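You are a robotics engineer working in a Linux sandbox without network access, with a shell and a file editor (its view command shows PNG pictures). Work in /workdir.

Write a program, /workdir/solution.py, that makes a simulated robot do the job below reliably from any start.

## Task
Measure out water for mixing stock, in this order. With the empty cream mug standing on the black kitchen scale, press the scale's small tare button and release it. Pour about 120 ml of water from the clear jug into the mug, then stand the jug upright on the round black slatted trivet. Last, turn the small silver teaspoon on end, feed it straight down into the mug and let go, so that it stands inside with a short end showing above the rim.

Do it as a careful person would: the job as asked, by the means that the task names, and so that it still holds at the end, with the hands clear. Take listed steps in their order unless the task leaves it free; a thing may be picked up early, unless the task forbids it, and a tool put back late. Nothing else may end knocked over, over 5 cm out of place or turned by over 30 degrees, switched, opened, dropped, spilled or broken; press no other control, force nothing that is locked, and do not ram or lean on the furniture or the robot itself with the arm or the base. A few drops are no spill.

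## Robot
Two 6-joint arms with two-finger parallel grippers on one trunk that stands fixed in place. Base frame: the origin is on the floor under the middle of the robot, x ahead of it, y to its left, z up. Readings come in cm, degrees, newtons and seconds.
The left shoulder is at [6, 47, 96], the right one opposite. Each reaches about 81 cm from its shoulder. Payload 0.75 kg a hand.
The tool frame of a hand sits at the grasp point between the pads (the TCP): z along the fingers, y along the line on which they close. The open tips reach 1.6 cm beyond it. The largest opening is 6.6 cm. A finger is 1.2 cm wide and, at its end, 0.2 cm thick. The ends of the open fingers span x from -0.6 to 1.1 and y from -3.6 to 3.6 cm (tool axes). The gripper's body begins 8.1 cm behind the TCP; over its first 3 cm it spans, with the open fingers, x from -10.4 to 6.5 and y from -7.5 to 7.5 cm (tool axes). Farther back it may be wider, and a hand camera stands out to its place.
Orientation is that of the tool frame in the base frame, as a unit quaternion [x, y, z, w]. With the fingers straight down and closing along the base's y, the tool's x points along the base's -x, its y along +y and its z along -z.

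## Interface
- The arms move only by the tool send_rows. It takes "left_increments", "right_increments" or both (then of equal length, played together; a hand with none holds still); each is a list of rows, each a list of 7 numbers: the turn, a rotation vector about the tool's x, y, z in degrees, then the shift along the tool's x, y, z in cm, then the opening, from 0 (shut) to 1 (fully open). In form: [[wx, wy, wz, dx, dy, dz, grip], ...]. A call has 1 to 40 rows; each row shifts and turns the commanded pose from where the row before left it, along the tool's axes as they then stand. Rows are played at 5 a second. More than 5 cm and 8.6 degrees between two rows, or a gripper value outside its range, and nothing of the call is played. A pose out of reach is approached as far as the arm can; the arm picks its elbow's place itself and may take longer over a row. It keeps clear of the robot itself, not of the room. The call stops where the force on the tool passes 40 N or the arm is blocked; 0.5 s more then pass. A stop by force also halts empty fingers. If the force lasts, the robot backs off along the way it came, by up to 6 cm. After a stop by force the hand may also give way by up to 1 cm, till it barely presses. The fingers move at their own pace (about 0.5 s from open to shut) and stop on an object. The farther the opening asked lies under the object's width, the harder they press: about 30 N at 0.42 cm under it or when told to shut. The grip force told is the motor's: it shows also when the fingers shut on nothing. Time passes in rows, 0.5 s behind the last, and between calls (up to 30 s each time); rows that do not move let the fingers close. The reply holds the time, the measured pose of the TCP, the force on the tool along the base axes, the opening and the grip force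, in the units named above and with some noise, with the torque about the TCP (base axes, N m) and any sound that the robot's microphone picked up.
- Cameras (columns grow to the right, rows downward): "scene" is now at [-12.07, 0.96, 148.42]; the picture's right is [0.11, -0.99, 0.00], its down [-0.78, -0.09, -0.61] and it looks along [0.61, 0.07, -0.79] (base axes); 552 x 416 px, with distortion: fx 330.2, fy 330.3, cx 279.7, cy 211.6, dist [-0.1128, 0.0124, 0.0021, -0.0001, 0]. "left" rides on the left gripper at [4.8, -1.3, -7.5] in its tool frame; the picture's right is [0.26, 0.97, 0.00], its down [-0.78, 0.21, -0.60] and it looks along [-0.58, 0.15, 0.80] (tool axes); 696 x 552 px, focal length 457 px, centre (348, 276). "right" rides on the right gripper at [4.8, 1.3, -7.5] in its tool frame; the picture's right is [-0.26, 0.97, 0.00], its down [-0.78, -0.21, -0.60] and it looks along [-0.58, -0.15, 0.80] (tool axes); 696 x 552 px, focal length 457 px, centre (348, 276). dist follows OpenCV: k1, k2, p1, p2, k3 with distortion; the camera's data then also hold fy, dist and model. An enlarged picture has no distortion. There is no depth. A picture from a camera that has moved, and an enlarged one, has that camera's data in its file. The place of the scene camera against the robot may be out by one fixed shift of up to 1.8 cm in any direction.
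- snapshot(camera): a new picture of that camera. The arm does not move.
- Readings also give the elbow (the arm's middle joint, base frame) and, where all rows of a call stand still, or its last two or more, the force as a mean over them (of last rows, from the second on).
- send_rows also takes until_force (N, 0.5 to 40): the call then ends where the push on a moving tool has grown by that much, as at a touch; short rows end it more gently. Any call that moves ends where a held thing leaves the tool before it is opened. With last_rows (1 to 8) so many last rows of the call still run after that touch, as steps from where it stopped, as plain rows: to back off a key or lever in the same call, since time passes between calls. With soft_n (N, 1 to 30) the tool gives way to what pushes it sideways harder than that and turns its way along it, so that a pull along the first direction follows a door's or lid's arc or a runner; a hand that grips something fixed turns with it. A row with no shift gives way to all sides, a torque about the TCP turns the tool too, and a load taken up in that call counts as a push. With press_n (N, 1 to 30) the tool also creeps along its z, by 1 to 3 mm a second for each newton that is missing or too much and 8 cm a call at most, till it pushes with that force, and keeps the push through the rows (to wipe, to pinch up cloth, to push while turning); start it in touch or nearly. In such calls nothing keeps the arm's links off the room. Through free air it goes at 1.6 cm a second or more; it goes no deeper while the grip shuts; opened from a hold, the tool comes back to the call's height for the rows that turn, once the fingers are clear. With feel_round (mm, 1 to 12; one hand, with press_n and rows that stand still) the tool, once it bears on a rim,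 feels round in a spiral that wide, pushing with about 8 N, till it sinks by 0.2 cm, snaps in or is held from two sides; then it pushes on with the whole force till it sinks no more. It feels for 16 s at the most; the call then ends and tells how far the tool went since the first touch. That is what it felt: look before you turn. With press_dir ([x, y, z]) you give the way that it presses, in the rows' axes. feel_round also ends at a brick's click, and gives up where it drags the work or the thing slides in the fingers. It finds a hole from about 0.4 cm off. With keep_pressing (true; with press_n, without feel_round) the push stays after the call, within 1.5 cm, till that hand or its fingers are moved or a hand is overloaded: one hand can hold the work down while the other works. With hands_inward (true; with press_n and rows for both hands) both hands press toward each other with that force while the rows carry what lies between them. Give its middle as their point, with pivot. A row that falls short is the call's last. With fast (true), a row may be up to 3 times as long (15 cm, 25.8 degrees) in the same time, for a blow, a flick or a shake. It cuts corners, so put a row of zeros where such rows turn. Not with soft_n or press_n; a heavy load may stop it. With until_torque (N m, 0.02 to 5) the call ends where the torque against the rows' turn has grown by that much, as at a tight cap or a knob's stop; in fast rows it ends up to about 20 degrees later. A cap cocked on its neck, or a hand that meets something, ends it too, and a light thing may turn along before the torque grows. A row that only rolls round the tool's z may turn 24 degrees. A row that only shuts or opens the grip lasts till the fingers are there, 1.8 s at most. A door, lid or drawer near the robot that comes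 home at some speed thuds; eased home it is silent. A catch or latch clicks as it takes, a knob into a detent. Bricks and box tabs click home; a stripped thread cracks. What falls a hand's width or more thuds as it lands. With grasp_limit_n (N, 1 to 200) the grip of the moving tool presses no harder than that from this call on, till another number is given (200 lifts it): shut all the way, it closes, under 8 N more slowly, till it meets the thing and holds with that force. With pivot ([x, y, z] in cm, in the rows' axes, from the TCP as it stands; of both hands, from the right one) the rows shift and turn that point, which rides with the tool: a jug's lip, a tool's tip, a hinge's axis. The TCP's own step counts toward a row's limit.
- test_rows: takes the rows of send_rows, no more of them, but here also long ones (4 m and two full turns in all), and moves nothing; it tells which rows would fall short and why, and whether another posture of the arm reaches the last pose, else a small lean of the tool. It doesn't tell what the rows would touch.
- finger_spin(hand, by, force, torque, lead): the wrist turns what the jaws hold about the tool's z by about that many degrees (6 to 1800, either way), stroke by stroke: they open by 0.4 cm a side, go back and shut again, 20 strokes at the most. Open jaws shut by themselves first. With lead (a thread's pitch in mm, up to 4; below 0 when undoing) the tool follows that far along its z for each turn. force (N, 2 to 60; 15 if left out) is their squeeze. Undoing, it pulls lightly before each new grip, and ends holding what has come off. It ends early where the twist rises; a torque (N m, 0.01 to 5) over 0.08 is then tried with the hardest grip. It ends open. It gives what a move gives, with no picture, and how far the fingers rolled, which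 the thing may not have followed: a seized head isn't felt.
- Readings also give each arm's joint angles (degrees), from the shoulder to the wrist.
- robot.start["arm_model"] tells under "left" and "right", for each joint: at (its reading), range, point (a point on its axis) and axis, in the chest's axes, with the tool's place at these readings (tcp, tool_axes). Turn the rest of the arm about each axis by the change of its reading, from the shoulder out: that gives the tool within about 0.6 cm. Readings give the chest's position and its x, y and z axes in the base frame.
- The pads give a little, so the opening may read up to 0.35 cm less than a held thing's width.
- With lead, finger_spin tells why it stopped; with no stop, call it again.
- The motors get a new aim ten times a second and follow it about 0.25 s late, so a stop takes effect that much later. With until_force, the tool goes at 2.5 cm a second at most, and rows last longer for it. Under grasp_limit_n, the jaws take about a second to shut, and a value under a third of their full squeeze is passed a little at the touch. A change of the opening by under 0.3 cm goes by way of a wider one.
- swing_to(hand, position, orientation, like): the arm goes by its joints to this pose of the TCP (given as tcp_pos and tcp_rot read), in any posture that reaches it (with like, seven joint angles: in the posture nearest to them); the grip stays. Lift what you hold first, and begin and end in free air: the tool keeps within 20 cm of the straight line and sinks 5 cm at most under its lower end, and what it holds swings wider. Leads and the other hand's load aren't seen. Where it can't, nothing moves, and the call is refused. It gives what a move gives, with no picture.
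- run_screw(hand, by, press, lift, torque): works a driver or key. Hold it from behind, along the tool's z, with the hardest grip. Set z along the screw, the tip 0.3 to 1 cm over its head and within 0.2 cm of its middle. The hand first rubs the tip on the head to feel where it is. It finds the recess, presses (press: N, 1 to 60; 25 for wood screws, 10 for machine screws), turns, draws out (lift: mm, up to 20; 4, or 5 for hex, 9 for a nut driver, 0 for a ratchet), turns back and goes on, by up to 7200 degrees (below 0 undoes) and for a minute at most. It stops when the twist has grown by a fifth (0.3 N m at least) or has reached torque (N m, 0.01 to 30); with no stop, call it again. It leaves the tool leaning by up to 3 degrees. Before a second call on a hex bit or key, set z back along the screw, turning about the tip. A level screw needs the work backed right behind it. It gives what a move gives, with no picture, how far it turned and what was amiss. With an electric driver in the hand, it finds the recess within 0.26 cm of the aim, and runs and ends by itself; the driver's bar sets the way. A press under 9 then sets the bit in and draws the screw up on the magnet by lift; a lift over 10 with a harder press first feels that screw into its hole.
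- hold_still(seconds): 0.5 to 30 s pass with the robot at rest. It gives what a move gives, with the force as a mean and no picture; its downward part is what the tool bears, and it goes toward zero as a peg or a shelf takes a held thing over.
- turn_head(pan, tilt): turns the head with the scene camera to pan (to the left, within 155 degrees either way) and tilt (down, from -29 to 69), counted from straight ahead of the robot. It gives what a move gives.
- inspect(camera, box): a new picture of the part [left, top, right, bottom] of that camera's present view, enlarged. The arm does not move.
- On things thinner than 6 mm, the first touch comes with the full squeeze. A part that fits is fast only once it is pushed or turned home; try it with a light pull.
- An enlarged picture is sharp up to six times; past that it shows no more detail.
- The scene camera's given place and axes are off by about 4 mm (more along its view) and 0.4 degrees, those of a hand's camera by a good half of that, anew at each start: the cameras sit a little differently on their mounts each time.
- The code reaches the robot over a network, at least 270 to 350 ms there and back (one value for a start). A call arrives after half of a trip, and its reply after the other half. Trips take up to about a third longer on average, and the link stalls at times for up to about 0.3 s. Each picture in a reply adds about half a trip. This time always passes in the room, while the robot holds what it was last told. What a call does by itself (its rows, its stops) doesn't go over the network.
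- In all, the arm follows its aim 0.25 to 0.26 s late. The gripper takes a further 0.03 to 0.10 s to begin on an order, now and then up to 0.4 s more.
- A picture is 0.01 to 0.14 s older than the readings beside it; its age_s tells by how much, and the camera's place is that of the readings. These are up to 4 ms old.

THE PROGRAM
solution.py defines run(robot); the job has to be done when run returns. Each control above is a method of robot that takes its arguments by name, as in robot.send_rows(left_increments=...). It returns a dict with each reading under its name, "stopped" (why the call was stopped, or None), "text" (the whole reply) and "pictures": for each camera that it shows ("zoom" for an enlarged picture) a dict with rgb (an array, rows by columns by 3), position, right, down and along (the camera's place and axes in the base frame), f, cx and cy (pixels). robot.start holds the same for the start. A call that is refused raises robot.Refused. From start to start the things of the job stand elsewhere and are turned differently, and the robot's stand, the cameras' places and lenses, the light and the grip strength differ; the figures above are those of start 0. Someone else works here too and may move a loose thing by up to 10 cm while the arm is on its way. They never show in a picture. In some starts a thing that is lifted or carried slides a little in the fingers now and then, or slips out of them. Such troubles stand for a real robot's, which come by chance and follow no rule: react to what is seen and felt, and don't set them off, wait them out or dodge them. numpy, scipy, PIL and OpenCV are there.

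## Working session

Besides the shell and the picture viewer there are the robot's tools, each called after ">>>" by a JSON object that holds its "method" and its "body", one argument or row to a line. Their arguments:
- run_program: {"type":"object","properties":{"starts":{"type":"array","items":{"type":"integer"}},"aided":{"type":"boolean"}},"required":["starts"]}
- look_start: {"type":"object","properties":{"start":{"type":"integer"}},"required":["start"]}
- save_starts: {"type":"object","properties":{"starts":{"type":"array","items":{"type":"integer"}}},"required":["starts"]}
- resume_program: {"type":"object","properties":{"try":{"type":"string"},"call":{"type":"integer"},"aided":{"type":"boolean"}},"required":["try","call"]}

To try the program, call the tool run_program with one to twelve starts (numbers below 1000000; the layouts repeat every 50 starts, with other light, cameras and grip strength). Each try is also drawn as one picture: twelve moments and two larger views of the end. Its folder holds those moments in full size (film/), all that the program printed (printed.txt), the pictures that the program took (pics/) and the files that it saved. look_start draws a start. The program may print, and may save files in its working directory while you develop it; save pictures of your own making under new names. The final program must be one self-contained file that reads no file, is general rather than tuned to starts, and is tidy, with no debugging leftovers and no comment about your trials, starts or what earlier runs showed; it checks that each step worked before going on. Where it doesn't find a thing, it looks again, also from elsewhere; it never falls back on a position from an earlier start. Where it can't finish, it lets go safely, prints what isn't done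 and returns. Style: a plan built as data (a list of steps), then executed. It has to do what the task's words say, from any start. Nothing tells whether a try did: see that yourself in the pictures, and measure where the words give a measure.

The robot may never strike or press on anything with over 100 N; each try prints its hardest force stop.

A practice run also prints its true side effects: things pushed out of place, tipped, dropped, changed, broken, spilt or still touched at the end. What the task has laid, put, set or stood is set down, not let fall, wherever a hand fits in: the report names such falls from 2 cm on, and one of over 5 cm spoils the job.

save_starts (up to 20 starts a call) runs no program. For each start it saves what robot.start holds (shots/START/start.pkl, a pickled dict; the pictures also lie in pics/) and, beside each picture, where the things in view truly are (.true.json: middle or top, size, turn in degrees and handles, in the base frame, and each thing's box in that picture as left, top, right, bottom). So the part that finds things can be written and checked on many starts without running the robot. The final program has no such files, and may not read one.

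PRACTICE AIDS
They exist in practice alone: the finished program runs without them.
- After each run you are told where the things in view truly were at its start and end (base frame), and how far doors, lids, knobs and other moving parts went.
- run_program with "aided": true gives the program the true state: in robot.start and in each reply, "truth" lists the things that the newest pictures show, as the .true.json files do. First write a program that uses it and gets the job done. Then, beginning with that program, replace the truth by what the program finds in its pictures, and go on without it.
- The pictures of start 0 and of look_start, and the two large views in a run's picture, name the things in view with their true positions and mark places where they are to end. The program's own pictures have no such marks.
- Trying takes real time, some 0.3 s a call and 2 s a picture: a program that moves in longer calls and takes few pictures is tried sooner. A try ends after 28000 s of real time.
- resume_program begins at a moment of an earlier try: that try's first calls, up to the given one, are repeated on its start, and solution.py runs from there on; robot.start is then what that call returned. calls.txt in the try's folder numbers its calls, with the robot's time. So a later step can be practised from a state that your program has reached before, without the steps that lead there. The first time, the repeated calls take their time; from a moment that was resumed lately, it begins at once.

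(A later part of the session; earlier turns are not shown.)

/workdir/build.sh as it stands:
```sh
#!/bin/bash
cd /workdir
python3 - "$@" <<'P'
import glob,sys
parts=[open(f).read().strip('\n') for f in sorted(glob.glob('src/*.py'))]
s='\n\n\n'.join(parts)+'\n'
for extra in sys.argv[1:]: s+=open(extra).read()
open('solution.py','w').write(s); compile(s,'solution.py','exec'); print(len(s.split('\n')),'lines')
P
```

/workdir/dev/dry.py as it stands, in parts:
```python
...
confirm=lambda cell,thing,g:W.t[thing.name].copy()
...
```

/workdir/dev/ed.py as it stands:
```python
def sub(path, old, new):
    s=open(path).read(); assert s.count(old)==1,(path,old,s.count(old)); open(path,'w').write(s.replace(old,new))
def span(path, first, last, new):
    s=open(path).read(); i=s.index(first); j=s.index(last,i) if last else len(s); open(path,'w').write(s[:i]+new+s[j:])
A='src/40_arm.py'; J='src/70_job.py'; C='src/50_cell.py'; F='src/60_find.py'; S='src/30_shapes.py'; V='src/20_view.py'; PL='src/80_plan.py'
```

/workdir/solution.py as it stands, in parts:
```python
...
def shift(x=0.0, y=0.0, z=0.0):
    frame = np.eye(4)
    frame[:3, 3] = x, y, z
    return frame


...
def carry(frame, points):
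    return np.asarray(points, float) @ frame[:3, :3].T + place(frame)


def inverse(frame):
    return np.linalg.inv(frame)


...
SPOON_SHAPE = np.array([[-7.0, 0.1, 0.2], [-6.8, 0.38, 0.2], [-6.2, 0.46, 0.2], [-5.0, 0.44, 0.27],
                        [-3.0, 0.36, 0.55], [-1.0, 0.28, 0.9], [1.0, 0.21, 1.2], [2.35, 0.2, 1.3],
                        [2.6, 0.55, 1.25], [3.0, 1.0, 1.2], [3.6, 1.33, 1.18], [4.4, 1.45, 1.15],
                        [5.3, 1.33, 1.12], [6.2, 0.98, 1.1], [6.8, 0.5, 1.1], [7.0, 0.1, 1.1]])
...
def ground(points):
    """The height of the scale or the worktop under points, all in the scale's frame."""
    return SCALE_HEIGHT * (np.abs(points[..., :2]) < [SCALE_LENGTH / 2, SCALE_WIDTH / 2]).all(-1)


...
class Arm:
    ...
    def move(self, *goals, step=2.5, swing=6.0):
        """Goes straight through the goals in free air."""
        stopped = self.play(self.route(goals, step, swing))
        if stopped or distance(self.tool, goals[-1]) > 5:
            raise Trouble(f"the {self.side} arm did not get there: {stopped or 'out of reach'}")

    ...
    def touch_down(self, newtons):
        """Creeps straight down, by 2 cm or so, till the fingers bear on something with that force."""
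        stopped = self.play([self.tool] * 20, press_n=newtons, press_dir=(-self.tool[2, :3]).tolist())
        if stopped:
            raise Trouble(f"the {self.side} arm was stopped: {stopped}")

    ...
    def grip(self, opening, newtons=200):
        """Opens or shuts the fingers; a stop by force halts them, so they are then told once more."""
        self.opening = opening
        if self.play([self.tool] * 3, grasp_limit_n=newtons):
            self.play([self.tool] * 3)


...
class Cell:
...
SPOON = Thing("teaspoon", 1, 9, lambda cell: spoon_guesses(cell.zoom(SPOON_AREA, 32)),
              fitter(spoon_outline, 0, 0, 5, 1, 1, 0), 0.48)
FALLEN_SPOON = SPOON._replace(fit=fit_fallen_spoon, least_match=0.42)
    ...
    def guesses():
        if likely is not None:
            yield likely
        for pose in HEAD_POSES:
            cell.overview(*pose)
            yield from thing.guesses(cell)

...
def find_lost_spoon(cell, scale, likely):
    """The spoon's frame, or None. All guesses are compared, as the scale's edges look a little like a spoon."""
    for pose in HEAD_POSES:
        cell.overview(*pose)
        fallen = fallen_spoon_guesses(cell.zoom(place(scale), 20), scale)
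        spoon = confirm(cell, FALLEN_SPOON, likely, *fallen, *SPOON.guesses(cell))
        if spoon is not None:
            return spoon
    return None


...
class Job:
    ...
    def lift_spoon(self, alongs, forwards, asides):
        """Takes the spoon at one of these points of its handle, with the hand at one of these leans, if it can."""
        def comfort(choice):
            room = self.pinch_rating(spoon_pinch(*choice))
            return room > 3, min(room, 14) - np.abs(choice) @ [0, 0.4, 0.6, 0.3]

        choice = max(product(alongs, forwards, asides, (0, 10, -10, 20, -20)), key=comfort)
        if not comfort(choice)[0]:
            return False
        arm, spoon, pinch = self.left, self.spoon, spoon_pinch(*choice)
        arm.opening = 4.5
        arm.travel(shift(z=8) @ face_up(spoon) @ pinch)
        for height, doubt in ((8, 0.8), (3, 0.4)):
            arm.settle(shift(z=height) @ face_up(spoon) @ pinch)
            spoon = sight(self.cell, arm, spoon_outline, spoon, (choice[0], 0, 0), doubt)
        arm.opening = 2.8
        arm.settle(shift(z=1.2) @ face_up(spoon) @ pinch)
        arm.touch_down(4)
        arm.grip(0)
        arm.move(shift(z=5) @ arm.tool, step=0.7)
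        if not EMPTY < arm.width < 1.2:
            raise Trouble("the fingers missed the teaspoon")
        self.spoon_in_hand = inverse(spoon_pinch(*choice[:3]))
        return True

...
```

>>> {"method": "resume_program", "body": {
  "try": "043_start220",
  "call": 138,
  "aided": true
}}

```text
start 220: the program ran to its end; ended at 846 s after 325 calls; force stops 2, the hardest at 56 N; side effects: none; picture: runs/052_start220/film.png
truly, at the start (base frame, cm): kitchen scale tare button middle [30.4, 10.0, 86.9], slid to -0.0 (shut 0.0, open 0.2); water jug middle [38.1, -14.1, 92.2], turned -74.0 degrees; mug middle [40.8, 13.7, 91.5], turned -90.0 degrees; trivet middle [59.3, -13.0, 85.9], turned 178.0 degrees; teaspoon middle [28.5, 43.6, 85.7], turned 45.0 degrees; kitchen scale middle [39.0, 15.5, 85.9], turned -90.0 degrees; sponge middle [64.0, -55.0, 92.6]
truly, at the end (base frame, cm): kitchen scale tare button middle [30.2, 10.7, 86.9], slid to -0.0 (shut 0.0, open 0.2); water jug middle [59.8, -13.2, 94.0], turned -94.0 degrees; mug middle [41.3, 11.1, 91.5], turned -105.0 degrees; trivet middle [59.3, -13.0, 85.9], turned 178.0 degrees; teaspoon middle [50.6, 26.3, 85.7], turned 49.0 degrees; heat knob middle [53.0, 45.8, 88.2], turned to -0.0 degrees (shut 0.0, open -250.0); sponge middle [64.0, -55.0, 92.6]
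truly, parts that move: kitchen scale tare button slides from 0 (shut) to 2 (open) mm: -0 at the start, -0 to -0 on the way, -0 at the end; heat knob turns from 0 (shut) to -250 (open) degrees: -0 at the start, -0 to -0 on the way, -0 at the end; packet drawer slides from 0 (shut) to 330 (open) mm: 0 at the start, 0 to 0 on the way, 0 at the end; utensil drawer slides from 0 (shut) to 330 (open) mm: 0 at the start, 0 to 0 on the way, 0 at the end
0 z 86.71 [-1.4, 1.7, 18.6] drag 0.43 0.51 w 1.29 0.77 0.77 ts limit at 56 N (the rea
1 z 86.73 [2.2, -2.2, 10.8] drag 0.29 0.21 w 2.09 0.77 0.77 
2 z 86.70 [-0.5, 0.7, 14.1] drag 0.31 0.31 w 0.78 0.78 0.78 
0 z 86.71 [-0.2, 0.0, 14.7] drag 0.22 0.22 w 0.78 0.78 0.78 
1 z 86.72 [0.1, -0.7, 11.6] drag 0.24 0.28 w 2.28 0.78 0.78 
2 z 86.69 [-1.6, 2.1, 14.5] drag 0.02 0.02 w 0.78 0.78 0.78 
0 z 86.67 [-3.9, 1.9, 12.0] drag 0.07 0.06 w 0.99 0.82 0.82 ts limit at 40 N (the rea
1 z 86.67 [-4.0, 1.5, 8.8] drag 0.12 0.12 w 0.85 0.85 0.85 
2 z 86.69 [2.3, -2.0, 11.2] drag 0.04 0.04 w 0.83 0.83 0.83 
0 z 86.72 [1.6, -1.6, 14.3] drag 0.14 0.14 w 0.8 0.8 0.78 
1 z 86.74 [0.2, 1.3, 12.1] drag 0.33 0.25 w 2.12 0.8 0.78 
2 z 86.72 [-3.2, 2.3, 8.8] drag 0.06 0.06 w 0.83 0.83 0.82 
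0 z 86.70 [-4.2, 2.1, 8.3] drag 0.05 0.05 w 0.82 0.82 0.82 
1 z 86.71 [1.3, 0.7, 10.8] drag 0.30 0.23 w 2.01 0.83 0.83 
2 z 86.72 [-2.5, 1.1, 7.8] drag 0.13 0.13 w 0.83 0.83 0.83 
0 z 86.74 [4.7, -1.0, 11.6] drag 0.21 0.21 w 0.82 0.82 0.82 
1 z 86.69 [-1.6, 1.0, 9.0] drag 0.04 0.02 w 0.92 0.83 0.83 
2 z 86.72 [1.2, -0.5, 11.4] drag 0.06 0.06 w 0.82 0.82 0.82 
0 z 86.74 [0.5, 0.8, 11.7] drag 0.13 0.13 w 0.82 0.82 0.82 
1 z 86.73 [-0.3, 1.2, 8.6] drag 0.30 0.21 w 1.89 0.82 0.82 
2 z 86.70 [1.8, -0.6, 9.8] drag 0.18 0.18 w 0.82 0.82 0.82 
0 z 86.71 [-3.5, 2.8, 9.8] drag 0.04 0.04 w 0.78 0.78 0.78 
1 z 86.73 [-0.1, 0.8, 8.4] drag 0.13 0.10 w 2.04 0.78 0.78 
2 z 86.70 [0.9, -0.9, 9.5] drag 0.03 0.03 w 0.78 0.78 0.85
```

```bash
cd /workdir; python3 - <<'P'
exec(open('dev/ed.py').read())
sub(J,'''        arm.touch_down(4)
        arm.grip(0)
''','''        arm.touch_down(4)
        arm.move(shift(z=0.15) @ arm.tool)  # fingertips that still press on the worktop drag the hand as they shut
        arm.grip(0)
''')
sub(F,'''        spoon = confirm(cell, FALLEN_SPOON, likely, *fallen, *SPOON.guesses(cell))
''','''        flat = [guess for guess in SPOON.guesses(cell) if not ground(carry(inverse(scale) @ guess, SPOON_SHAPE)).any()]
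        spoon = confirm(cell, FALLEN_SPOON, likely, *fallen, *flat)
''')
P
./build.sh; awk 'length>120' solution.py; python3 -m pyflakes solution.py 2>&1 | head; python3 - <<'P'
import re,ast
s=open('/workdir/solution.py').read(); t=ast.parse(s)
names=set()
for n in ast.walk(t):
    if isinstance(n,(ast.FunctionDef,ast.ClassDef)): names.add(n.name)
for n in t.body:
    if isinstance(n,ast.Assign):
        for x in ast.walk(n.targets[0]):
            if isinstance(x,ast.Name): names.add(x.id)
print([n for n in names if len(re.findall(r'\b'+n+r'\b',s))<2])
P
(time OMP_NUM_THREADS=1 timeout 500 python3 dev/dry.py 0 7) 2>&1 | cut -c1-230 | tail -30
```

```text
1375 lines
python3.13: No module named pyflakes
[]
(14, 2) trivet to [67.9  3.3] yaw -124   {'stand the jug :reach': -0.2, 'stand the jug :limit': -0.8}
(26, 3) jug to [ 44.5 -20.8] yaw -24   {"turn the jug's:reach": 0.8}
(30, 3) jug to [ 44.6 -10.4] yaw 95 FAIL Could not turn the jug's handle towards the hand: the right arm did no {"turn the jug's:reach": -1.1, 'clear the hand:reach': 0.0}
(37, 6) jug to [ 46.5 -19.1] yaw 92   {"turn the jug's:limit": 2.7}
(44, 6) jug to [25.  -4.9] yaw 123   {'tare the scale:jug': 0.0}
350 runs 1 failed 5 tight

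real	2m19.633s
user	4m35.019s
sys	0m0.215s
```

```bash
cd /workdir; ls runs | sed 's/.*start//' | sort -n | uniq | tr '\n' ' '; echo; ls shots | sort -n | tr '\n' ' '
```

```text
0 1 2 3 4 5 6 7 8 9 10 11 12 13 14 15 16 17 18 19 20 21 22 23 24 25 26 27 28 29 30 31 32 33 34 35 36 37 38 39 40 41 42 43 44 45 46 47 48 49 52 53 56 57 59 60 64 68 72 75 79 80 85 86 87 89 91 92 107 118 130 131 134 150 151 154 155 158 161 163 165 167 169 171 173 212 216 220 224 226 227 228 229 233 238 244 254 257 264 271 272 275 296 
0 1 2 3 4 5 6 7 8 9 10 11 12 13 14 15 16 17 18 19 20 21 22 23 24 25 26 27 28 29 30 31 32 33 34 35 36 37 38 39 40 41 42 43 44 45 46 47 48 49 
```

```bash
cd /workdir; ./build.sh; rm -rf dev/src_053; cp -r src dev/src_053; cp solution.py dev/solution_053.py; tail -5 solution.py
```

```text
1375 lines
                attempt(job, last)
            print("Not done: " + "; ".join(left.title for left in PLAN[index:]) + ".")
            return
        index -= step.back
    print(f"Done, with {job.poured} g of water in the mug.")
```

>>> {"method": "run_program", "body": {
  "starts": [303,308,314,319,321,328,332,336,339,343,347,350]
}}

```text
start 303: the program ran to its end; ended at 301 s after 205 calls; force stops 0; side effects: none; picture: runs/053_start303/film.png
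truly, at the start (base frame, cm): kitchen scale tare button middle [30.4, -4.3, 86.9], slid to -0.0 (shut 0.0, open 0.2); water jug middle [32.5, -26.1, 92.2], turned -144.0 degrees; mug middle [40.8, -0.6, 91.5], turned -90.0 degrees; trivet middle [55.5, -24.8, 85.9], turned -103.0 degrees; teaspoon middle [32.6, 23.1, 85.7], turned -64.0 degrees; heat knob middle [53.0, 35.8, 88.2], turned to -0.0 degrees (shut 0.0, open -250.0); kitchen scale middle [39.0, 1.2, 85.9], turned -90.0 degrees
truly, at the end (base frame, cm): kitchen scale tare button middle [30.4, -4.3, 86.9], slid to -0.0 (shut 0.0, open 0.2); water jug middle [55.7, -25.3, 94.0], turned -96.0 degrees; mug middle [40.8, -0.6, 91.5], turned -90.0 degrees; trivet middle [55.5, -24.8, 85.9], turned -103.0 degrees; teaspoon middle [41.8, -0.6, 93.8], turned 127.0 degrees; heat knob middle [53.0, 35.8, 88.2], turned to -0.0 degrees (shut 0.0, open -250.0)
truly, parts that move: kitchen scale tare button slides from 0 (shut) to 2 (open) mm: -0 at the start, -0 to 2 on the way, -0 at the end; heat knob turns from 0 (shut) to -250 (open) degrees: -0 at the start, -0 to -0 on the way, -0 at the end; packet drawer slides from 0 (shut) to 330 (open) mm: 0 at the start, 0 to 0 on the way, 0 at the end; utensil drawer slides from 0 (shut) to 330 (open) mm: 0 at the start, 0 to 0 on the way, 0 at the end
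Done, with 118 g of water in the mug.

start 308: the program ran to its end; ended at 267 s after 180 calls; force stops 0; side effects: none; picture: runs/053_start308/film.png
truly, at the start (base frame, cm): kitchen scale tare button middle [29.6, 1.5, 86.9], slid to -0.0 (shut 0.0, open 0.2); water jug middle [37.0, -21.6, 92.2], turned -112.0 degrees; mug middle [40.0, 5.2, 91.5], turned -90.0 degrees; trivet middle [63.0, -21.7, 85.9], turned 17.0 degrees; teaspoon middle [35.9, 23.8, 85.7], turned 6.0 degrees; kitchen scale middle [38.2, 7.0, 85.9], turned -90.0 degrees
truly, at the end (base frame, cm): kitchen scale tare button middle [29.6, 1.5, 86.9], slid to -0.0 (shut 0.0, open 0.2); water jug middle [62.7, -21.5, 94.0], turned -100.0 degrees; mug middle [40.0, 5.2, 91.5], turned -90.0 degrees; trivet middle [63.0, -21.7, 85.9], turned 17.0 degrees; teaspoon middle [38.3, 5.4, 94.0], turned 54.0 degrees; heat knob middle [58.0, 45.8, 88.2], turned to -0.0 degrees (shut 0.0, open -250.0)
truly, parts that move: kitchen scale tare button slides from 0 (shut) to 2 (open) mm: -0 at the start, -0 to 2 on the way, -0 at the end; heat knob turns from 0 (shut) to -250 (open) degrees: -0 at the start, -0 to -0 on the way, -0 at the end; packet drawer slides from 0 (shut) to 330 (open) mm: 0 at the start, 0 to 0 on the way, 0 at the end; kettle switch turns from 0 (shut) to 14 (open) degrees: 0 at the start, 0 to 0 on the way, 0 at the end
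Done, with 118 g of water in the mug.

start 314: the program ran to its end; ended at 318 s after 210 calls; force stops 0; side effects: none; picture: runs/053_start314/film.png
truly, at the start (base frame, cm): kitchen scale tare button middle [30.4, 1.5, 86.9], slid to -0.0 (shut 0.0, open 0.2); water jug middle [38.2, -22.0, 92.2], turned 106.0 degrees; mug middle [40.8, 5.2, 91.5], turned -90.0 degrees; trivet middle [62.5, -0.4, 85.9], turned -101.0 degrees; teaspoon middle [29.0, 38.6, 85.7], turned 156.0 degrees; kitchen scale middle [39.0, 7.0, 85.9], turned -90.0 degrees; heat knob middle [53.0, 35.8, 88.2], turned to -0.0 degrees (shut 0.0, open -250.0); sponge middle [64.0, -65.0, 92.6]
truly, at the end (base frame, cm): kitchen scale tare button middle [30.4, 1.5, 86.9], slid to -0.0 (shut 0.0, open 0.2); water jug middle [62.3, -0.4, 94.0], turned -95.0 degrees; mug middle [40.8, 5.2, 91.5], turned -90.0 degrees; trivet middle [62.5, -0.4, 85.9], turned -101.0 degrees; teaspoon middle [39.8, 5.1, 93.9], turned 68.0 degrees; heat knob middle [53.0, 35.8, 88.2], turned to -0.0 degrees (shut 0.0, open -250.0)
truly, parts that move: kitchen scale tare button slides from 0 (shut) to 2 (open) mm: -0 at the start, -0 to 2 on the way, -0 at the end; heat knob turns from 0 (shut) to -250 (open) degrees: -0 at the start, -0 to -0 on the way, -0 at the end; packet drawer slides from 0 (shut) to 330 (open) mm: 0 at the start, 0 to 0 on the way, 0 at the end; utensil drawer slides from 0 (shut) to 330 (open) mm: 0 at the start, 0 to 0 on the way, 0 at the end
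Done, with 122 g of water in the mug.

start 319: the program ran to its end; ended at 473 s after 309 calls; force stops 0; side effects: teaspoon was dropped, not set down; picture: runs/053_start319/film.png
truly, at the start (base frame, cm): kitchen scale tare button middle [23.6, 1.5, 86.9], slid to -0.0 (shut 0.0, open 0.2); water jug middle [32.4, -19.3, 92.2], turned 87.0 degrees; mug middle [34.0, 5.2, 91.5], turned -90.0 degrees; trivet middle [56.2, -17.2, 85.9], turned 94.0 degrees; teaspoon middle [34.5, 30.2, 85.7], turned 134.0 degrees; kitchen scale middle [32.2, 7.0, 85.9], turned -90.0 degrees
truly, at the end (base frame, cm): kitchen scale tare button middle [23.6, 1.5, 86.9], slid to -0.0 (shut 0.0, open 0.2); water jug middle [56.5, -17.4, 94.0], turned -95.0 degrees; mug middle [34.0, 5.2, 91.5], turned -90.0 degrees; trivet middle [56.2, -17.2, 85.9], turned 94.0 degrees; teaspoon middle [20.2, 10.4, 4.9], turned -166.0 degrees; heat knob middle [53.0, 45.8, 88.2], turned to -0.0 degrees (shut 0.0, open -250.0); sponge middle [64.0, -55.0, 92.6]
truly, parts that move: kitchen scale tare button slides from 0 (shut) to 2 (open) mm: -0 at the start, -0 to 2 on the way, -0 at the end; heat knob turns from 0 (shut) to -250 (open) degrees: -0 at the start, -0 to -0 on the way, -0 at the end; packet drawer slides from 0 (shut) to 330 (open) mm: 0 at the start, 0 to 0 on the way, 0 at the end
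Could not pick up the teaspoon: the fingers missed the teaspoon.
Could not turn the teaspoon on end: the left arm did not get there: stopped in row 15 (left hand): the held thing left the tool; the commanded pose is now the measured one.
Could not pick up the teaspoon: the hand's camera does not show the thing where it was.
Could not pick up the teaspoon: the hand's camera does not show the thing where it was.
Could not pick up the teaspoon: the hand's camera does not show the thing where it was.
Could not pick up the teaspoon: the hand's camera does not show the thing where it was.
Not done: pick up the teaspoon; turn the teaspoon on end; stand the teaspoon in the mug; confirm that the teaspoon is in the mug.

start 321: the program ran to its end; ended at 272 s after 194 calls; force stops 0; side effects: none; picture: runs/053_start321/film.png
truly, at the start (base frame, cm): kitchen scale tare button middle [35.4, -1.8, 86.9], slid to -0.0 (shut 0.0, open 0.2); water jug middle [43.2, -24.4, 92.2], turned -119.0 degrees; mug middle [45.8, 1.9, 91.5], turned -90.0 degrees; trivet middle [65.7, -25.3, 85.9], turned -107.0 degrees; teaspoon middle [42.7, 20.6, 85.7], turned 127.0 degrees; kitchen scale middle [44.0, 3.7, 85.9], turned -90.0 degrees; heat knob middle [58.0, 35.8, 88.2], turned to -0.0 degrees (shut 0.0, open -250.0)
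truly, at the end (base frame, cm): kitchen scale tare button middle [35.4, -1.8, 86.9], slid to -0.0 (shut 0.0, open 0.2); water jug middle [65.6, -25.7, 94.0], turned -106.0 degrees; mug middle [45.8, 1.9, 91.5], turned -90.0 degrees; trivet middle [65.7, -25.3, 85.9], turned -107.0 degrees; teaspoon middle [46.5, 1.7, 93.9], turned 106.0 degrees; heat knob middle [58.0, 35.8, 88.2], turned to -0.0 degrees (shut 0.0, open -250.0)
truly, parts that move: kitchen scale tare button slides from 0 (shut) to 2 (open) mm: -0 at the start, -0 to 2 on the way, -0 at the end; heat knob turns from 0 (shut) to -250 (open) degrees: -0 at the start, -0 to -0 on the way, -0 at the end; packet drawer slides from 0 (shut) to 330 (open) mm: 0 at the start, 0 to 0 on the way, 0 at the end
Done, with 120 g of water in the mug.

start 328: the program ran to its end; ended at 317 s after 206 calls; force stops 0; side effects: none; picture: runs/053_start328/film.png
truly, at the start (base frame, cm): kitchen scale tare button middle [30.4, -6.0, 86.9], slid to -0.0 (shut 0.0, open 0.2); water jug middle [32.4, -24.2, 92.2], turned -149.0 degrees; mug middle [40.8, -2.3, 91.5], turned -90.0 degrees; trivet middle [61.6, -20.1, 85.9], turned 170.0 degrees; teaspoon middle [34.3, 32.1, 85.7], turned -158.0 degrees; kitchen scale middle [39.0, -0.5, 85.9], turned -90.0 degrees; heat knob middle [53.0, 30.8, 88.2], turned to -0.0 degrees (shut 0.0, open -250.0)
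truly, at the end (base frame, cm): kitchen scale tare button middle [30.4, -6.0, 86.9], slid to -0.0 (shut 0.0, open 0.2); water jug middle [61.5, -20.3, 94.0], turned -100.0 degrees; mug middle [40.8, -2.3, 91.5], turned -90.0 degrees; trivet middle [61.6, -20.1, 85.9], turned 170.0 degrees; teaspoon middle [41.7, -2.4, 93.8], turned 125.0 degrees; heat knob middle [53.0, 30.8, 88.2], turned to -0.0 degrees (shut 0.0, open -250.0)
truly, parts that move: kitchen scale tare button slides from 0 (shut) to 2 (open) mm: -0 at the start, -0 to 2 on the way, -0 at the end; heat knob turns from 0 (shut) to -250 (open) degrees: -0 at the start, -0 to -0 on the way, -0 at the end; packet drawer slides from 0 (shut) to 330 (open) mm: 0 at the start, 0 to 0 on the way, 0 at the end; utensil drawer slides from 0 (shut) to 330 (open) mm: 0 at the start, 0 to 0 on the way, 0 at the end
Done, with 121 g of water in the mug.

start 332: the program ran to its end; ended at 345 s after 234 calls; force stops 0; side effects: none; picture: runs/053_start332/film.png
truly, at the start (base frame, cm): kitchen scale tare button middle [25.4, 2.6, 86.9], slid to -0.0 (shut 0.0, open 0.2); water jug middle [26.3, -16.7, 92.2], turned -59.0 degrees; mug middle [35.8, 6.3, 91.5], turned -90.0 degrees; trivet middle [51.2, -25.5, 85.9], turned -161.0 degrees; teaspoon middle [32.1, 34.5, 85.7], turned 99.0 degrees; mug top [35.8, 8.1, 87.5], turned -90.0 degrees; kitchen scale middle [34.0, 8.1, 85.9], turned -90.0 degrees; sponge middle [59.0, -60.0, 92.6]; heat knob middle [48.0, 40.8, 88.2], turned to -0.0 degrees (shut 0.0, open -250.0)
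truly, at the end (base frame, cm): kitchen scale tare button middle [25.4, 2.6, 86.9], slid to -0.0 (shut 0.0, open 0.2); water jug middle [50.9, -25.5, 94.0], turned -92.0 degrees; mug middle [35.8, 6.3, 91.5], turned -90.0 degrees; trivet middle [51.2, -25.5, 85.9], turned -161.0 degrees; teaspoon middle [34.9, 6.1, 93.9], turned 75.0 degrees; heat knob middle [48.0, 40.8, 88.2], turned to -0.0 degrees (shut 0.0, open -250.0); sponge middle [59.0, -60.0, 92.6]; cooking pot middle [65.0, 40.0, 97.3], turned -105.0 degrees
truly, parts that move: kitchen scale tare button slides from 0 (shut) to 2 (open) mm: -0 at the start, -0 to 2 on the way, -0 at the end; heat knob turns from 0 (shut) to -250 (open) degrees: -0 at the start, -0 to -0 on the way, -0 at the end; packet drawer slides from 0 (shut) to 330 (open) mm: 0 at the start, 0 to 0 on the way, 0 at the end
Could not pick up the teaspoon: the hand's camera does not show the thing where it was.
Done, with 121 g of water in the mug.

start 336: the program ran to its end; ended at 314 s after 213 calls; force stops 0; side effects: none; picture: runs/053_start336/film.png
truly, at the start (base frame, cm): kitchen scale tare button middle [30.4, -1.6, 86.9], slid to -0.0 (shut 0.0, open 0.2); water jug middle [33.1, -19.7, 92.2], turned -12.0 degrees; mug middle [40.8, 2.1, 91.5], turned -90.0 degrees; trivet middle [59.5, -25.4, 85.9], turned 66.0 degrees; teaspoon middle [30.9, 21.1, 85.7], turned 115.0 degrees; heat knob middle [53.0, 35.8, 88.2], turned to -0.0 degrees (shut 0.0, open -250.0); kitchen scale middle [39.0, 3.9, 85.9], turned -90.0 degrees
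truly, at the end (base frame, cm): kitchen scale tare button middle [30.4, -1.6, 86.9], slid to -0.0 (shut 0.0, open 0.2); water jug middle [59.5, -25.6, 94.0], turned -99.0 degrees; mug middle [40.8, 2.1, 91.5], turned -90.0 degrees; trivet middle [59.5, -25.4, 85.9], turned 66.0 degrees; teaspoon middle [42.7, 3.8, 93.7], turned 165.0 degrees; heat knob middle [53.0, 35.8, 88.2], turned to -0.0 degrees (shut 0.0, open -250.0)
truly, parts that move: kitchen scale tare button slides from 0 (shut) to 2 (open) mm: -0 at the start, -0 to 2 on the way, -0 at the end; heat knob turns from 0 (shut) to -250 (open) degrees: -0 at the start, -0 to -0 on the way, -0 at the end; packet drawer slides from 0 (shut) to 330 (open) mm: 0 at the start, 0 to 0 on the way, 0 at the end
Done, with 121 g of water in the mug.

start 339: the program ran to its end; ended at 265 s after 192 calls; force stops 0; side effects: none; picture: runs/053_start339/film.png
truly, at the start (base frame, cm): kitchen scale tare button middle [25.4, 8.2, 86.9], slid to -0.0 (shut 0.0, open 0.2); water jug middle [39.4, -18.2, 92.2], turned -98.0 degrees; mug middle [35.8, 11.9, 91.5], turned -90.0 degrees; trivet middle [57.8, -12.3, 85.9], turned 178.0 degrees; teaspoon middle [33.2, 38.1, 85.7], turned -121.0 degrees; mug top [35.8, 13.7, 87.5], turned -90.0 degrees; kitchen scale middle [34.0, 13.7, 85.9], turned -90.0 degrees; sponge middle [59.0, -55.0, 92.6]; heat knob middle [48.0, 45.8, 88.2], turned to -0.0 degrees (shut 0.0, open -250.0)
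truly, at the end (base frame, cm): kitchen scale tare button middle [25.4, 8.2, 86.9], slid to -0.0 (shut 0.0, open 0.2); water jug middle [57.6, -12.1, 94.0], turned -95.0 degrees; mug middle [35.8, 11.9, 91.5], turned -90.0 degrees; trivet middle [57.8, -12.3, 85.9], turned 178.0 degrees; teaspoon middle [35.6, 11.5, 93.9], turned 87.0 degrees; heat knob middle [48.0, 45.8, 88.2], turned to -0.0 degrees (shut 0.0, open -250.0); sponge middle [59.0, -55.0, 92.6]; cooking pot middle [65.0, 45.0, 97.3], turned -105.0 degrees; kitchen scale middle [34.0, 13.7, 85.9], turned -90.0 degrees
truly, parts that move: kitchen scale tare button slides from 0 (shut) to 2 (open) mm: -0 at the start, -0 to 2 on the way, -0 at the end; heat knob turns from 0 (shut) to -250 (open) degrees: -0 at the start, -0 to -0 on the way, -0 at the end; packet drawer slides from 0 (shut) to 330 (open) mm: 0 at the start, 0 to 0 on the way, 0 at the end; utensil drawer slides from 0 (shut) to 330 (open) mm: 0 at the start, 0 to 0 on the way, 0 at the end
Done, with 117 g of water in the mug.

start 343: the program ran to its end; ended at 409 s after 260 calls; force stops 0; side effects: none; picture: runs/053_start343/film.png
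truly, at the start (base frame, cm): kitchen scale tare button middle [30.4, 3.3, 86.9], slid to -0.0 (shut 0.0, open 0.2); water jug middle [36.5, -20.0, 92.2], turned -129.0 degrees; mug middle [40.8, 7.0, 91.5], turned -90.0 degrees; trivet middle [57.1, -18.9, 85.9], turned -2.0 degrees; teaspoon middle [44.3, 24.4, 85.7], turned 166.0 degrees; kitchen scale middle [39.0, 8.8, 85.9], turned -90.0 degrees; sponge middle [64.0, -60.0, 92.6]
truly, at the end (base frame, cm): kitchen scale tare button middle [30.4, 3.3, 86.9], slid to -0.0 (shut 0.0, open 0.2); water jug middle [56.8, -18.8, 94.0], turned -96.0 degrees; mug middle [40.8, 7.0, 91.5], turned -90.0 degrees; trivet middle [57.1, -18.9, 85.9], turned -2.0 degrees; teaspoon middle [40.5, 6.7, 93.9], turned 81.0 degrees; heat knob middle [53.0, 40.8, 88.2], turned to -0.0 degrees (shut 0.0, open -250.0)
truly, parts that move: kitchen scale tare button slides from 0 (shut) to 2 (open) mm: -0 at the start, -0 to 2 on the way, -0 at the end; heat knob turns from 0 (shut) to -250 (open) degrees: -0 at the start, -0 to -0 on the way, -0 at the end; packet drawer slides from 0 (shut) to 330 (open) mm: 0 at the start, 0 to 0 on the way, 0 at the end; utensil drawer slides from 0 (shut) to 330 (open) mm: 0 at the start, 0 to 0 on the way, 0 at the end
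Could not pick up the teaspoon: the hand's camera does not show the thing where it was.
Could not turn the teaspoon on end: the left arm did not get there: stopped in row 13 (left hand): the held thing left the tool; the commanded pose is now the measured one.
Done, with 121 g of water in the mug.

start 347: the program ran to its end; ended at 320 s after 217 calls; force stops 0; side effects: none; picture: runs/053_start347/film.png
truly, at the start (base frame, cm): kitchen scale tare button middle [35.4, 2.3, 86.9], slid to -0.0 (shut 0.0, open 0.2); water jug middle [40.3, -18.0, 92.2], turned -144.0 degrees; mug middle [45.8, 6.0, 91.5], turned -90.0 degrees; trivet middle [68.5, -16.3, 85.9], turned 82.0 degrees; teaspoon middle [45.3, 39.6, 85.7], turned 37.0 degrees; kitchen scale middle [44.0, 7.8, 85.9], turned -90.0 degrees
truly, at the end (base frame, cm): kitchen scale tare button middle [35.4, 2.3, 86.9], slid to -0.0 (shut 0.0, open 0.2); water jug middle [68.2, -16.3, 94.0], turned -98.0 degrees; mug middle [45.8, 6.0, 91.5], turned -90.0 degrees; trivet middle [68.5, -16.3, 85.9], turned 82.0 degrees; teaspoon middle [45.1, 5.6, 93.9], turned 72.0 degrees; heat knob middle [58.0, 40.8, 88.2], turned to -0.0 degrees (shut 0.0, open -250.0)
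truly, parts that move: kitchen scale tare button slides from 0 (shut) to 2 (open) mm: -0 at the start, -0 to 2 on the way, -0 at the end; heat knob turns from 0 (shut) to -250 (open) degrees: -0 at the start, -0 to -0 on the way, -0 at the end; packet drawer slides from 0 (shut) to 330 (open) mm: 0 at the start, 0 to 0 on the way, 0 at the end; utensil drawer slides from 0 (shut) to 330 (open) mm: 0 at the start, 0 to 0 on the way, 0 at the end
Done, with 116 g of water in the mug.

start 350: the program ran to its end; ended at 306 s after 198 calls; force stops 0; side effects: none; picture: runs/053_start350/film.png
truly, at the start (base frame, cm): kitchen scale tare button middle [25.4, 4.9, 86.9], slid to -0.0 (shut 0.0, open 0.2); water jug middle [24.8, -20.2, 92.2], turned 99.0 degrees; mug middle [35.8, 8.6, 91.5], turned -90.0 degrees; trivet middle [52.1, -15.5, 85.9], turned 69.0 degrees; teaspoon middle [27.6, 39.0, 85.7], turned -70.0 degrees; mug top [35.8, 10.4, 87.5], turned -90.0 degrees; kitchen scale middle [34.0, 10.4, 85.9], turned -90.0 degrees; sponge middle [59.0, -60.0, 92.6]
truly, at the end (base frame, cm): kitchen scale tare button middle [25.4, 4.9, 86.9], slid to -0.0 (shut 0.0, open 0.2); water jug middle [52.2, -15.6, 94.0], turned -97.0 degrees; mug middle [35.8, 8.6, 91.5], turned -90.0 degrees; trivet middle [52.1, -15.5, 85.9], turned 69.0 degrees; teaspoon middle [36.8, 8.4, 93.9], turned 100.0 degrees; heat knob middle [48.0, 40.8, 88.2], turned to -0.0 degrees (shut 0.0, open -250.0); sponge middle [59.0, -60.0, 92.6]; cooking pot middle [65.0, 40.0, 97.3], turned -105.0 degrees
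truly, parts that move: kitchen scale tare button slides from 0 (shut) to 2 (open) mm: -0 at the start, -0 to 2 on the way, -0 at the end; heat knob turns from 0 (shut) to -250 (open) degrees: -0 at the start, -0 to -0 on the way, -0 at the end; packet drawer slides from 0 (shut) to 330 (open) mm: 0 at the start, 0 to 0 on the way, 0 at the end; utensil drawer slides from 0 (shut) to 330 (open) mm: 0 at the start, 0 to 0 on the way, 0 at the end
Done, with 121 g of water in the mug.
```

View /workdir/runs/053_start319/film.png

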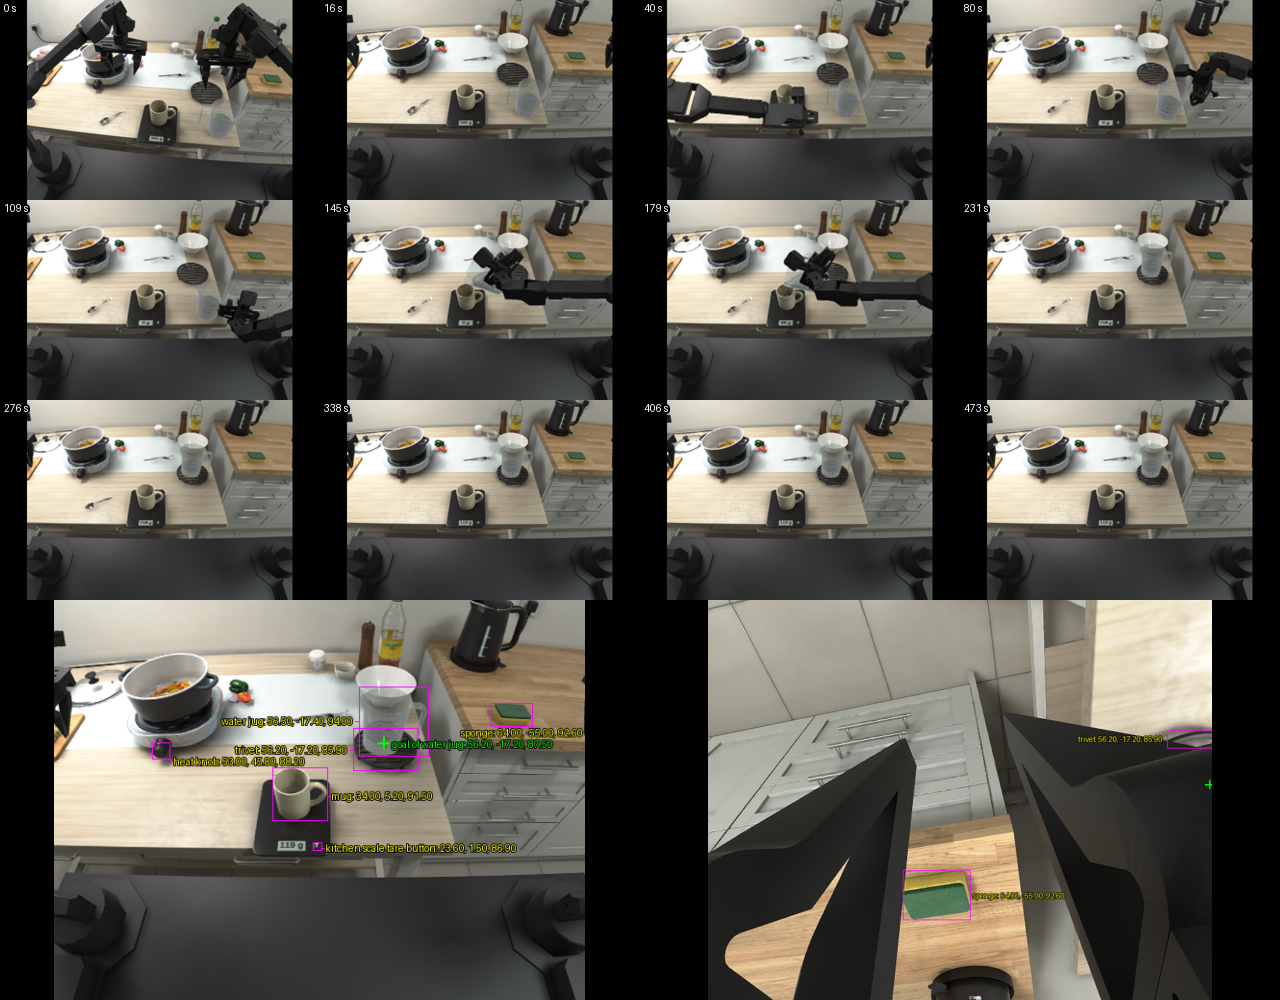

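```bash
cd /workdir; sed -n 160,235p runs/053_start319/calls.txt | tr '\n' ';'; echo; ls runs/053_start319/pics | grep -v json | tail -130 | head -70 | tr '\n' ' '
```

```text
160 232.6 s inspect;161 234.3 s turn_head;162 234.7 s snapshot;163 235.2 s inspect;164 236.3 s inspect;165 243.2 s send_rows;166 244.3 s send_rows;167 245.3 s send_rows;168 245.6 s snapshot;169 248.0 s send_rows;170 249.1 s send_rows;171 250.1 s send_rows;172 250.4 s snapshot;173 252.2 s send_rows;174 253.2 s send_rows;175 258.0 s send_rows;176 259.1 s send_rows;177 260.6 s send_rows;178 262.1 s send_rows;179 264.5 s send_rows;180 266.1 s send_rows;181 268.6 s send_rows;182 274.6 s send_rows;183 274.9 s inspect;184 275.9 s inspect;185 277.8 s turn_head;186 278.1 s snapshot;187 278.6 s inspect;188 282.7 s inspect;189 283.9 s inspect;190 284.9 s inspect;191 285.9 s inspect;192 287.0 s inspect;193 288.0 s inspect;194 288.9 s inspect;195 289.9 s inspect;196 290.8 s inspect;197 291.8 s inspect;198 292.8 s inspect;199 293.8 s inspect;200 294.8 s inspect;201 295.8 s inspect;202 302.3 s send_rows;203 303.3 s send_rows;204 303.7 s snapshot;205 306.2 s send_rows;206 306.5 s snapshot;207 308.3 s send_rows;208 309.3 s send_rows;209 310.3 s send_rows;210 315.2 s send_rows;211 316.2 s send_rows;212 318.1 s send_rows;213 320.5 s send_rows;214 324.3 s send_rows;215 325.9 s send_rows;216 328.3 s send_rows;217 334.2 s send_rows;218 334.5 s inspect;219 335.4 s inspect;220 337.3 s turn_head;221 337.6 s snapshot;222 338.1 s inspect;223 342.0 s inspect;224 343.1 s inspect;225 344.3 s inspect;226 345.2 s inspect;227 346.2 s inspect;228 347.2 s inspect;229 348.2 s inspect;230 349.2 s inspect;231 350.2 s inspect;232 351.2 s inspect;233 352.2 s inspect;234 353.2 s inspect;235 354.2 s inspect;
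134_zoom.png 136_zoom.png 137_zoom.png 138_zoom.png 139_zoom.png 140_zoom.png 142_zoom.png 144_zoom.png 145_zoom.png 147_zoom.png 148_zoom.png 149_zoom.png 150_zoom.png 151_zoom.png 152_zoom.png 153_zoom.png 154_zoom.png 155_zoom.png 156_zoom.png 157_zoom.png 160_zoom.png 161_zoom.png 162_zoom.png 163_zoom.png 165_zoom.png 166_zoom.png 169_zoom.png 173_zoom.png 174_zoom.png 182_zoom.png 183_zoom.png 185_zoom.png 186_zoom.png 188_scene.png 189_zoom.png 190_zoom.png 194_left.png 199_left.png 211_zoom.png 212_zoom.png 215_scene.png 216_zoom.png 217_zoom.png 218_zoom.png 219_zoom.png 220_zoom.png 221_zoom.png 222_zoom.png 223_zoom.png 224_zoom.png 225_zoom.png 226_zoom.png 227_zoom.png 229_zoom.png 230_zoom.png 231_zoom.png 234_left.png 236_left.png 250_zoom.png 251_zoom.png 253_scene.png 254_zoom.png 255_zoom.png 256_zoom.png 257_zoom.png 258_zoom.png 259_zoom.png 260_zoom.png 261_zoom.png 262_zoom.png 
```

```bash
cd /workdir && cmp solution.py dev/solution_053.py && wc -l solution.py && ls && ls src dev | head -80
```

```text
1374 solution.py
build.sh
dev
pics
runs
shots
solution.py
src
start0
dev:
L.py
base.py
collect.py
devlib.py
drops.sh
dry.py
ds.py
ed.py
exp.py
exp2.py
exp3.py
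exp4.py
false.py
kin.py
lay.py
mf.py
mkexp.py
mont.py
moved0.py
moves.py
ocr.py
pud.py
slosh.py
solution_039.py
solution_044.py
solution_053.py
src_013
src_014
src_028
src_029
src_032
src_037
src_039
src_043
src_044
src_045
src_053
state.py
sum.sh
t1.py
t10.py
t11.py
t12.py
t13.py
t14.py
t15.py
t16.py
t17.py
t18.py
t19.py
t2.py
t3.py
t4.py
t5.py
t6.py
t7.py
t8.py
tab.py
tail.py
util.py

src:
00_head.py
10_geom.py
20_view.py
30_shapes.py
40_arm.py
50_cell.py
60_find.py
70_job.py
80_plan.py
```

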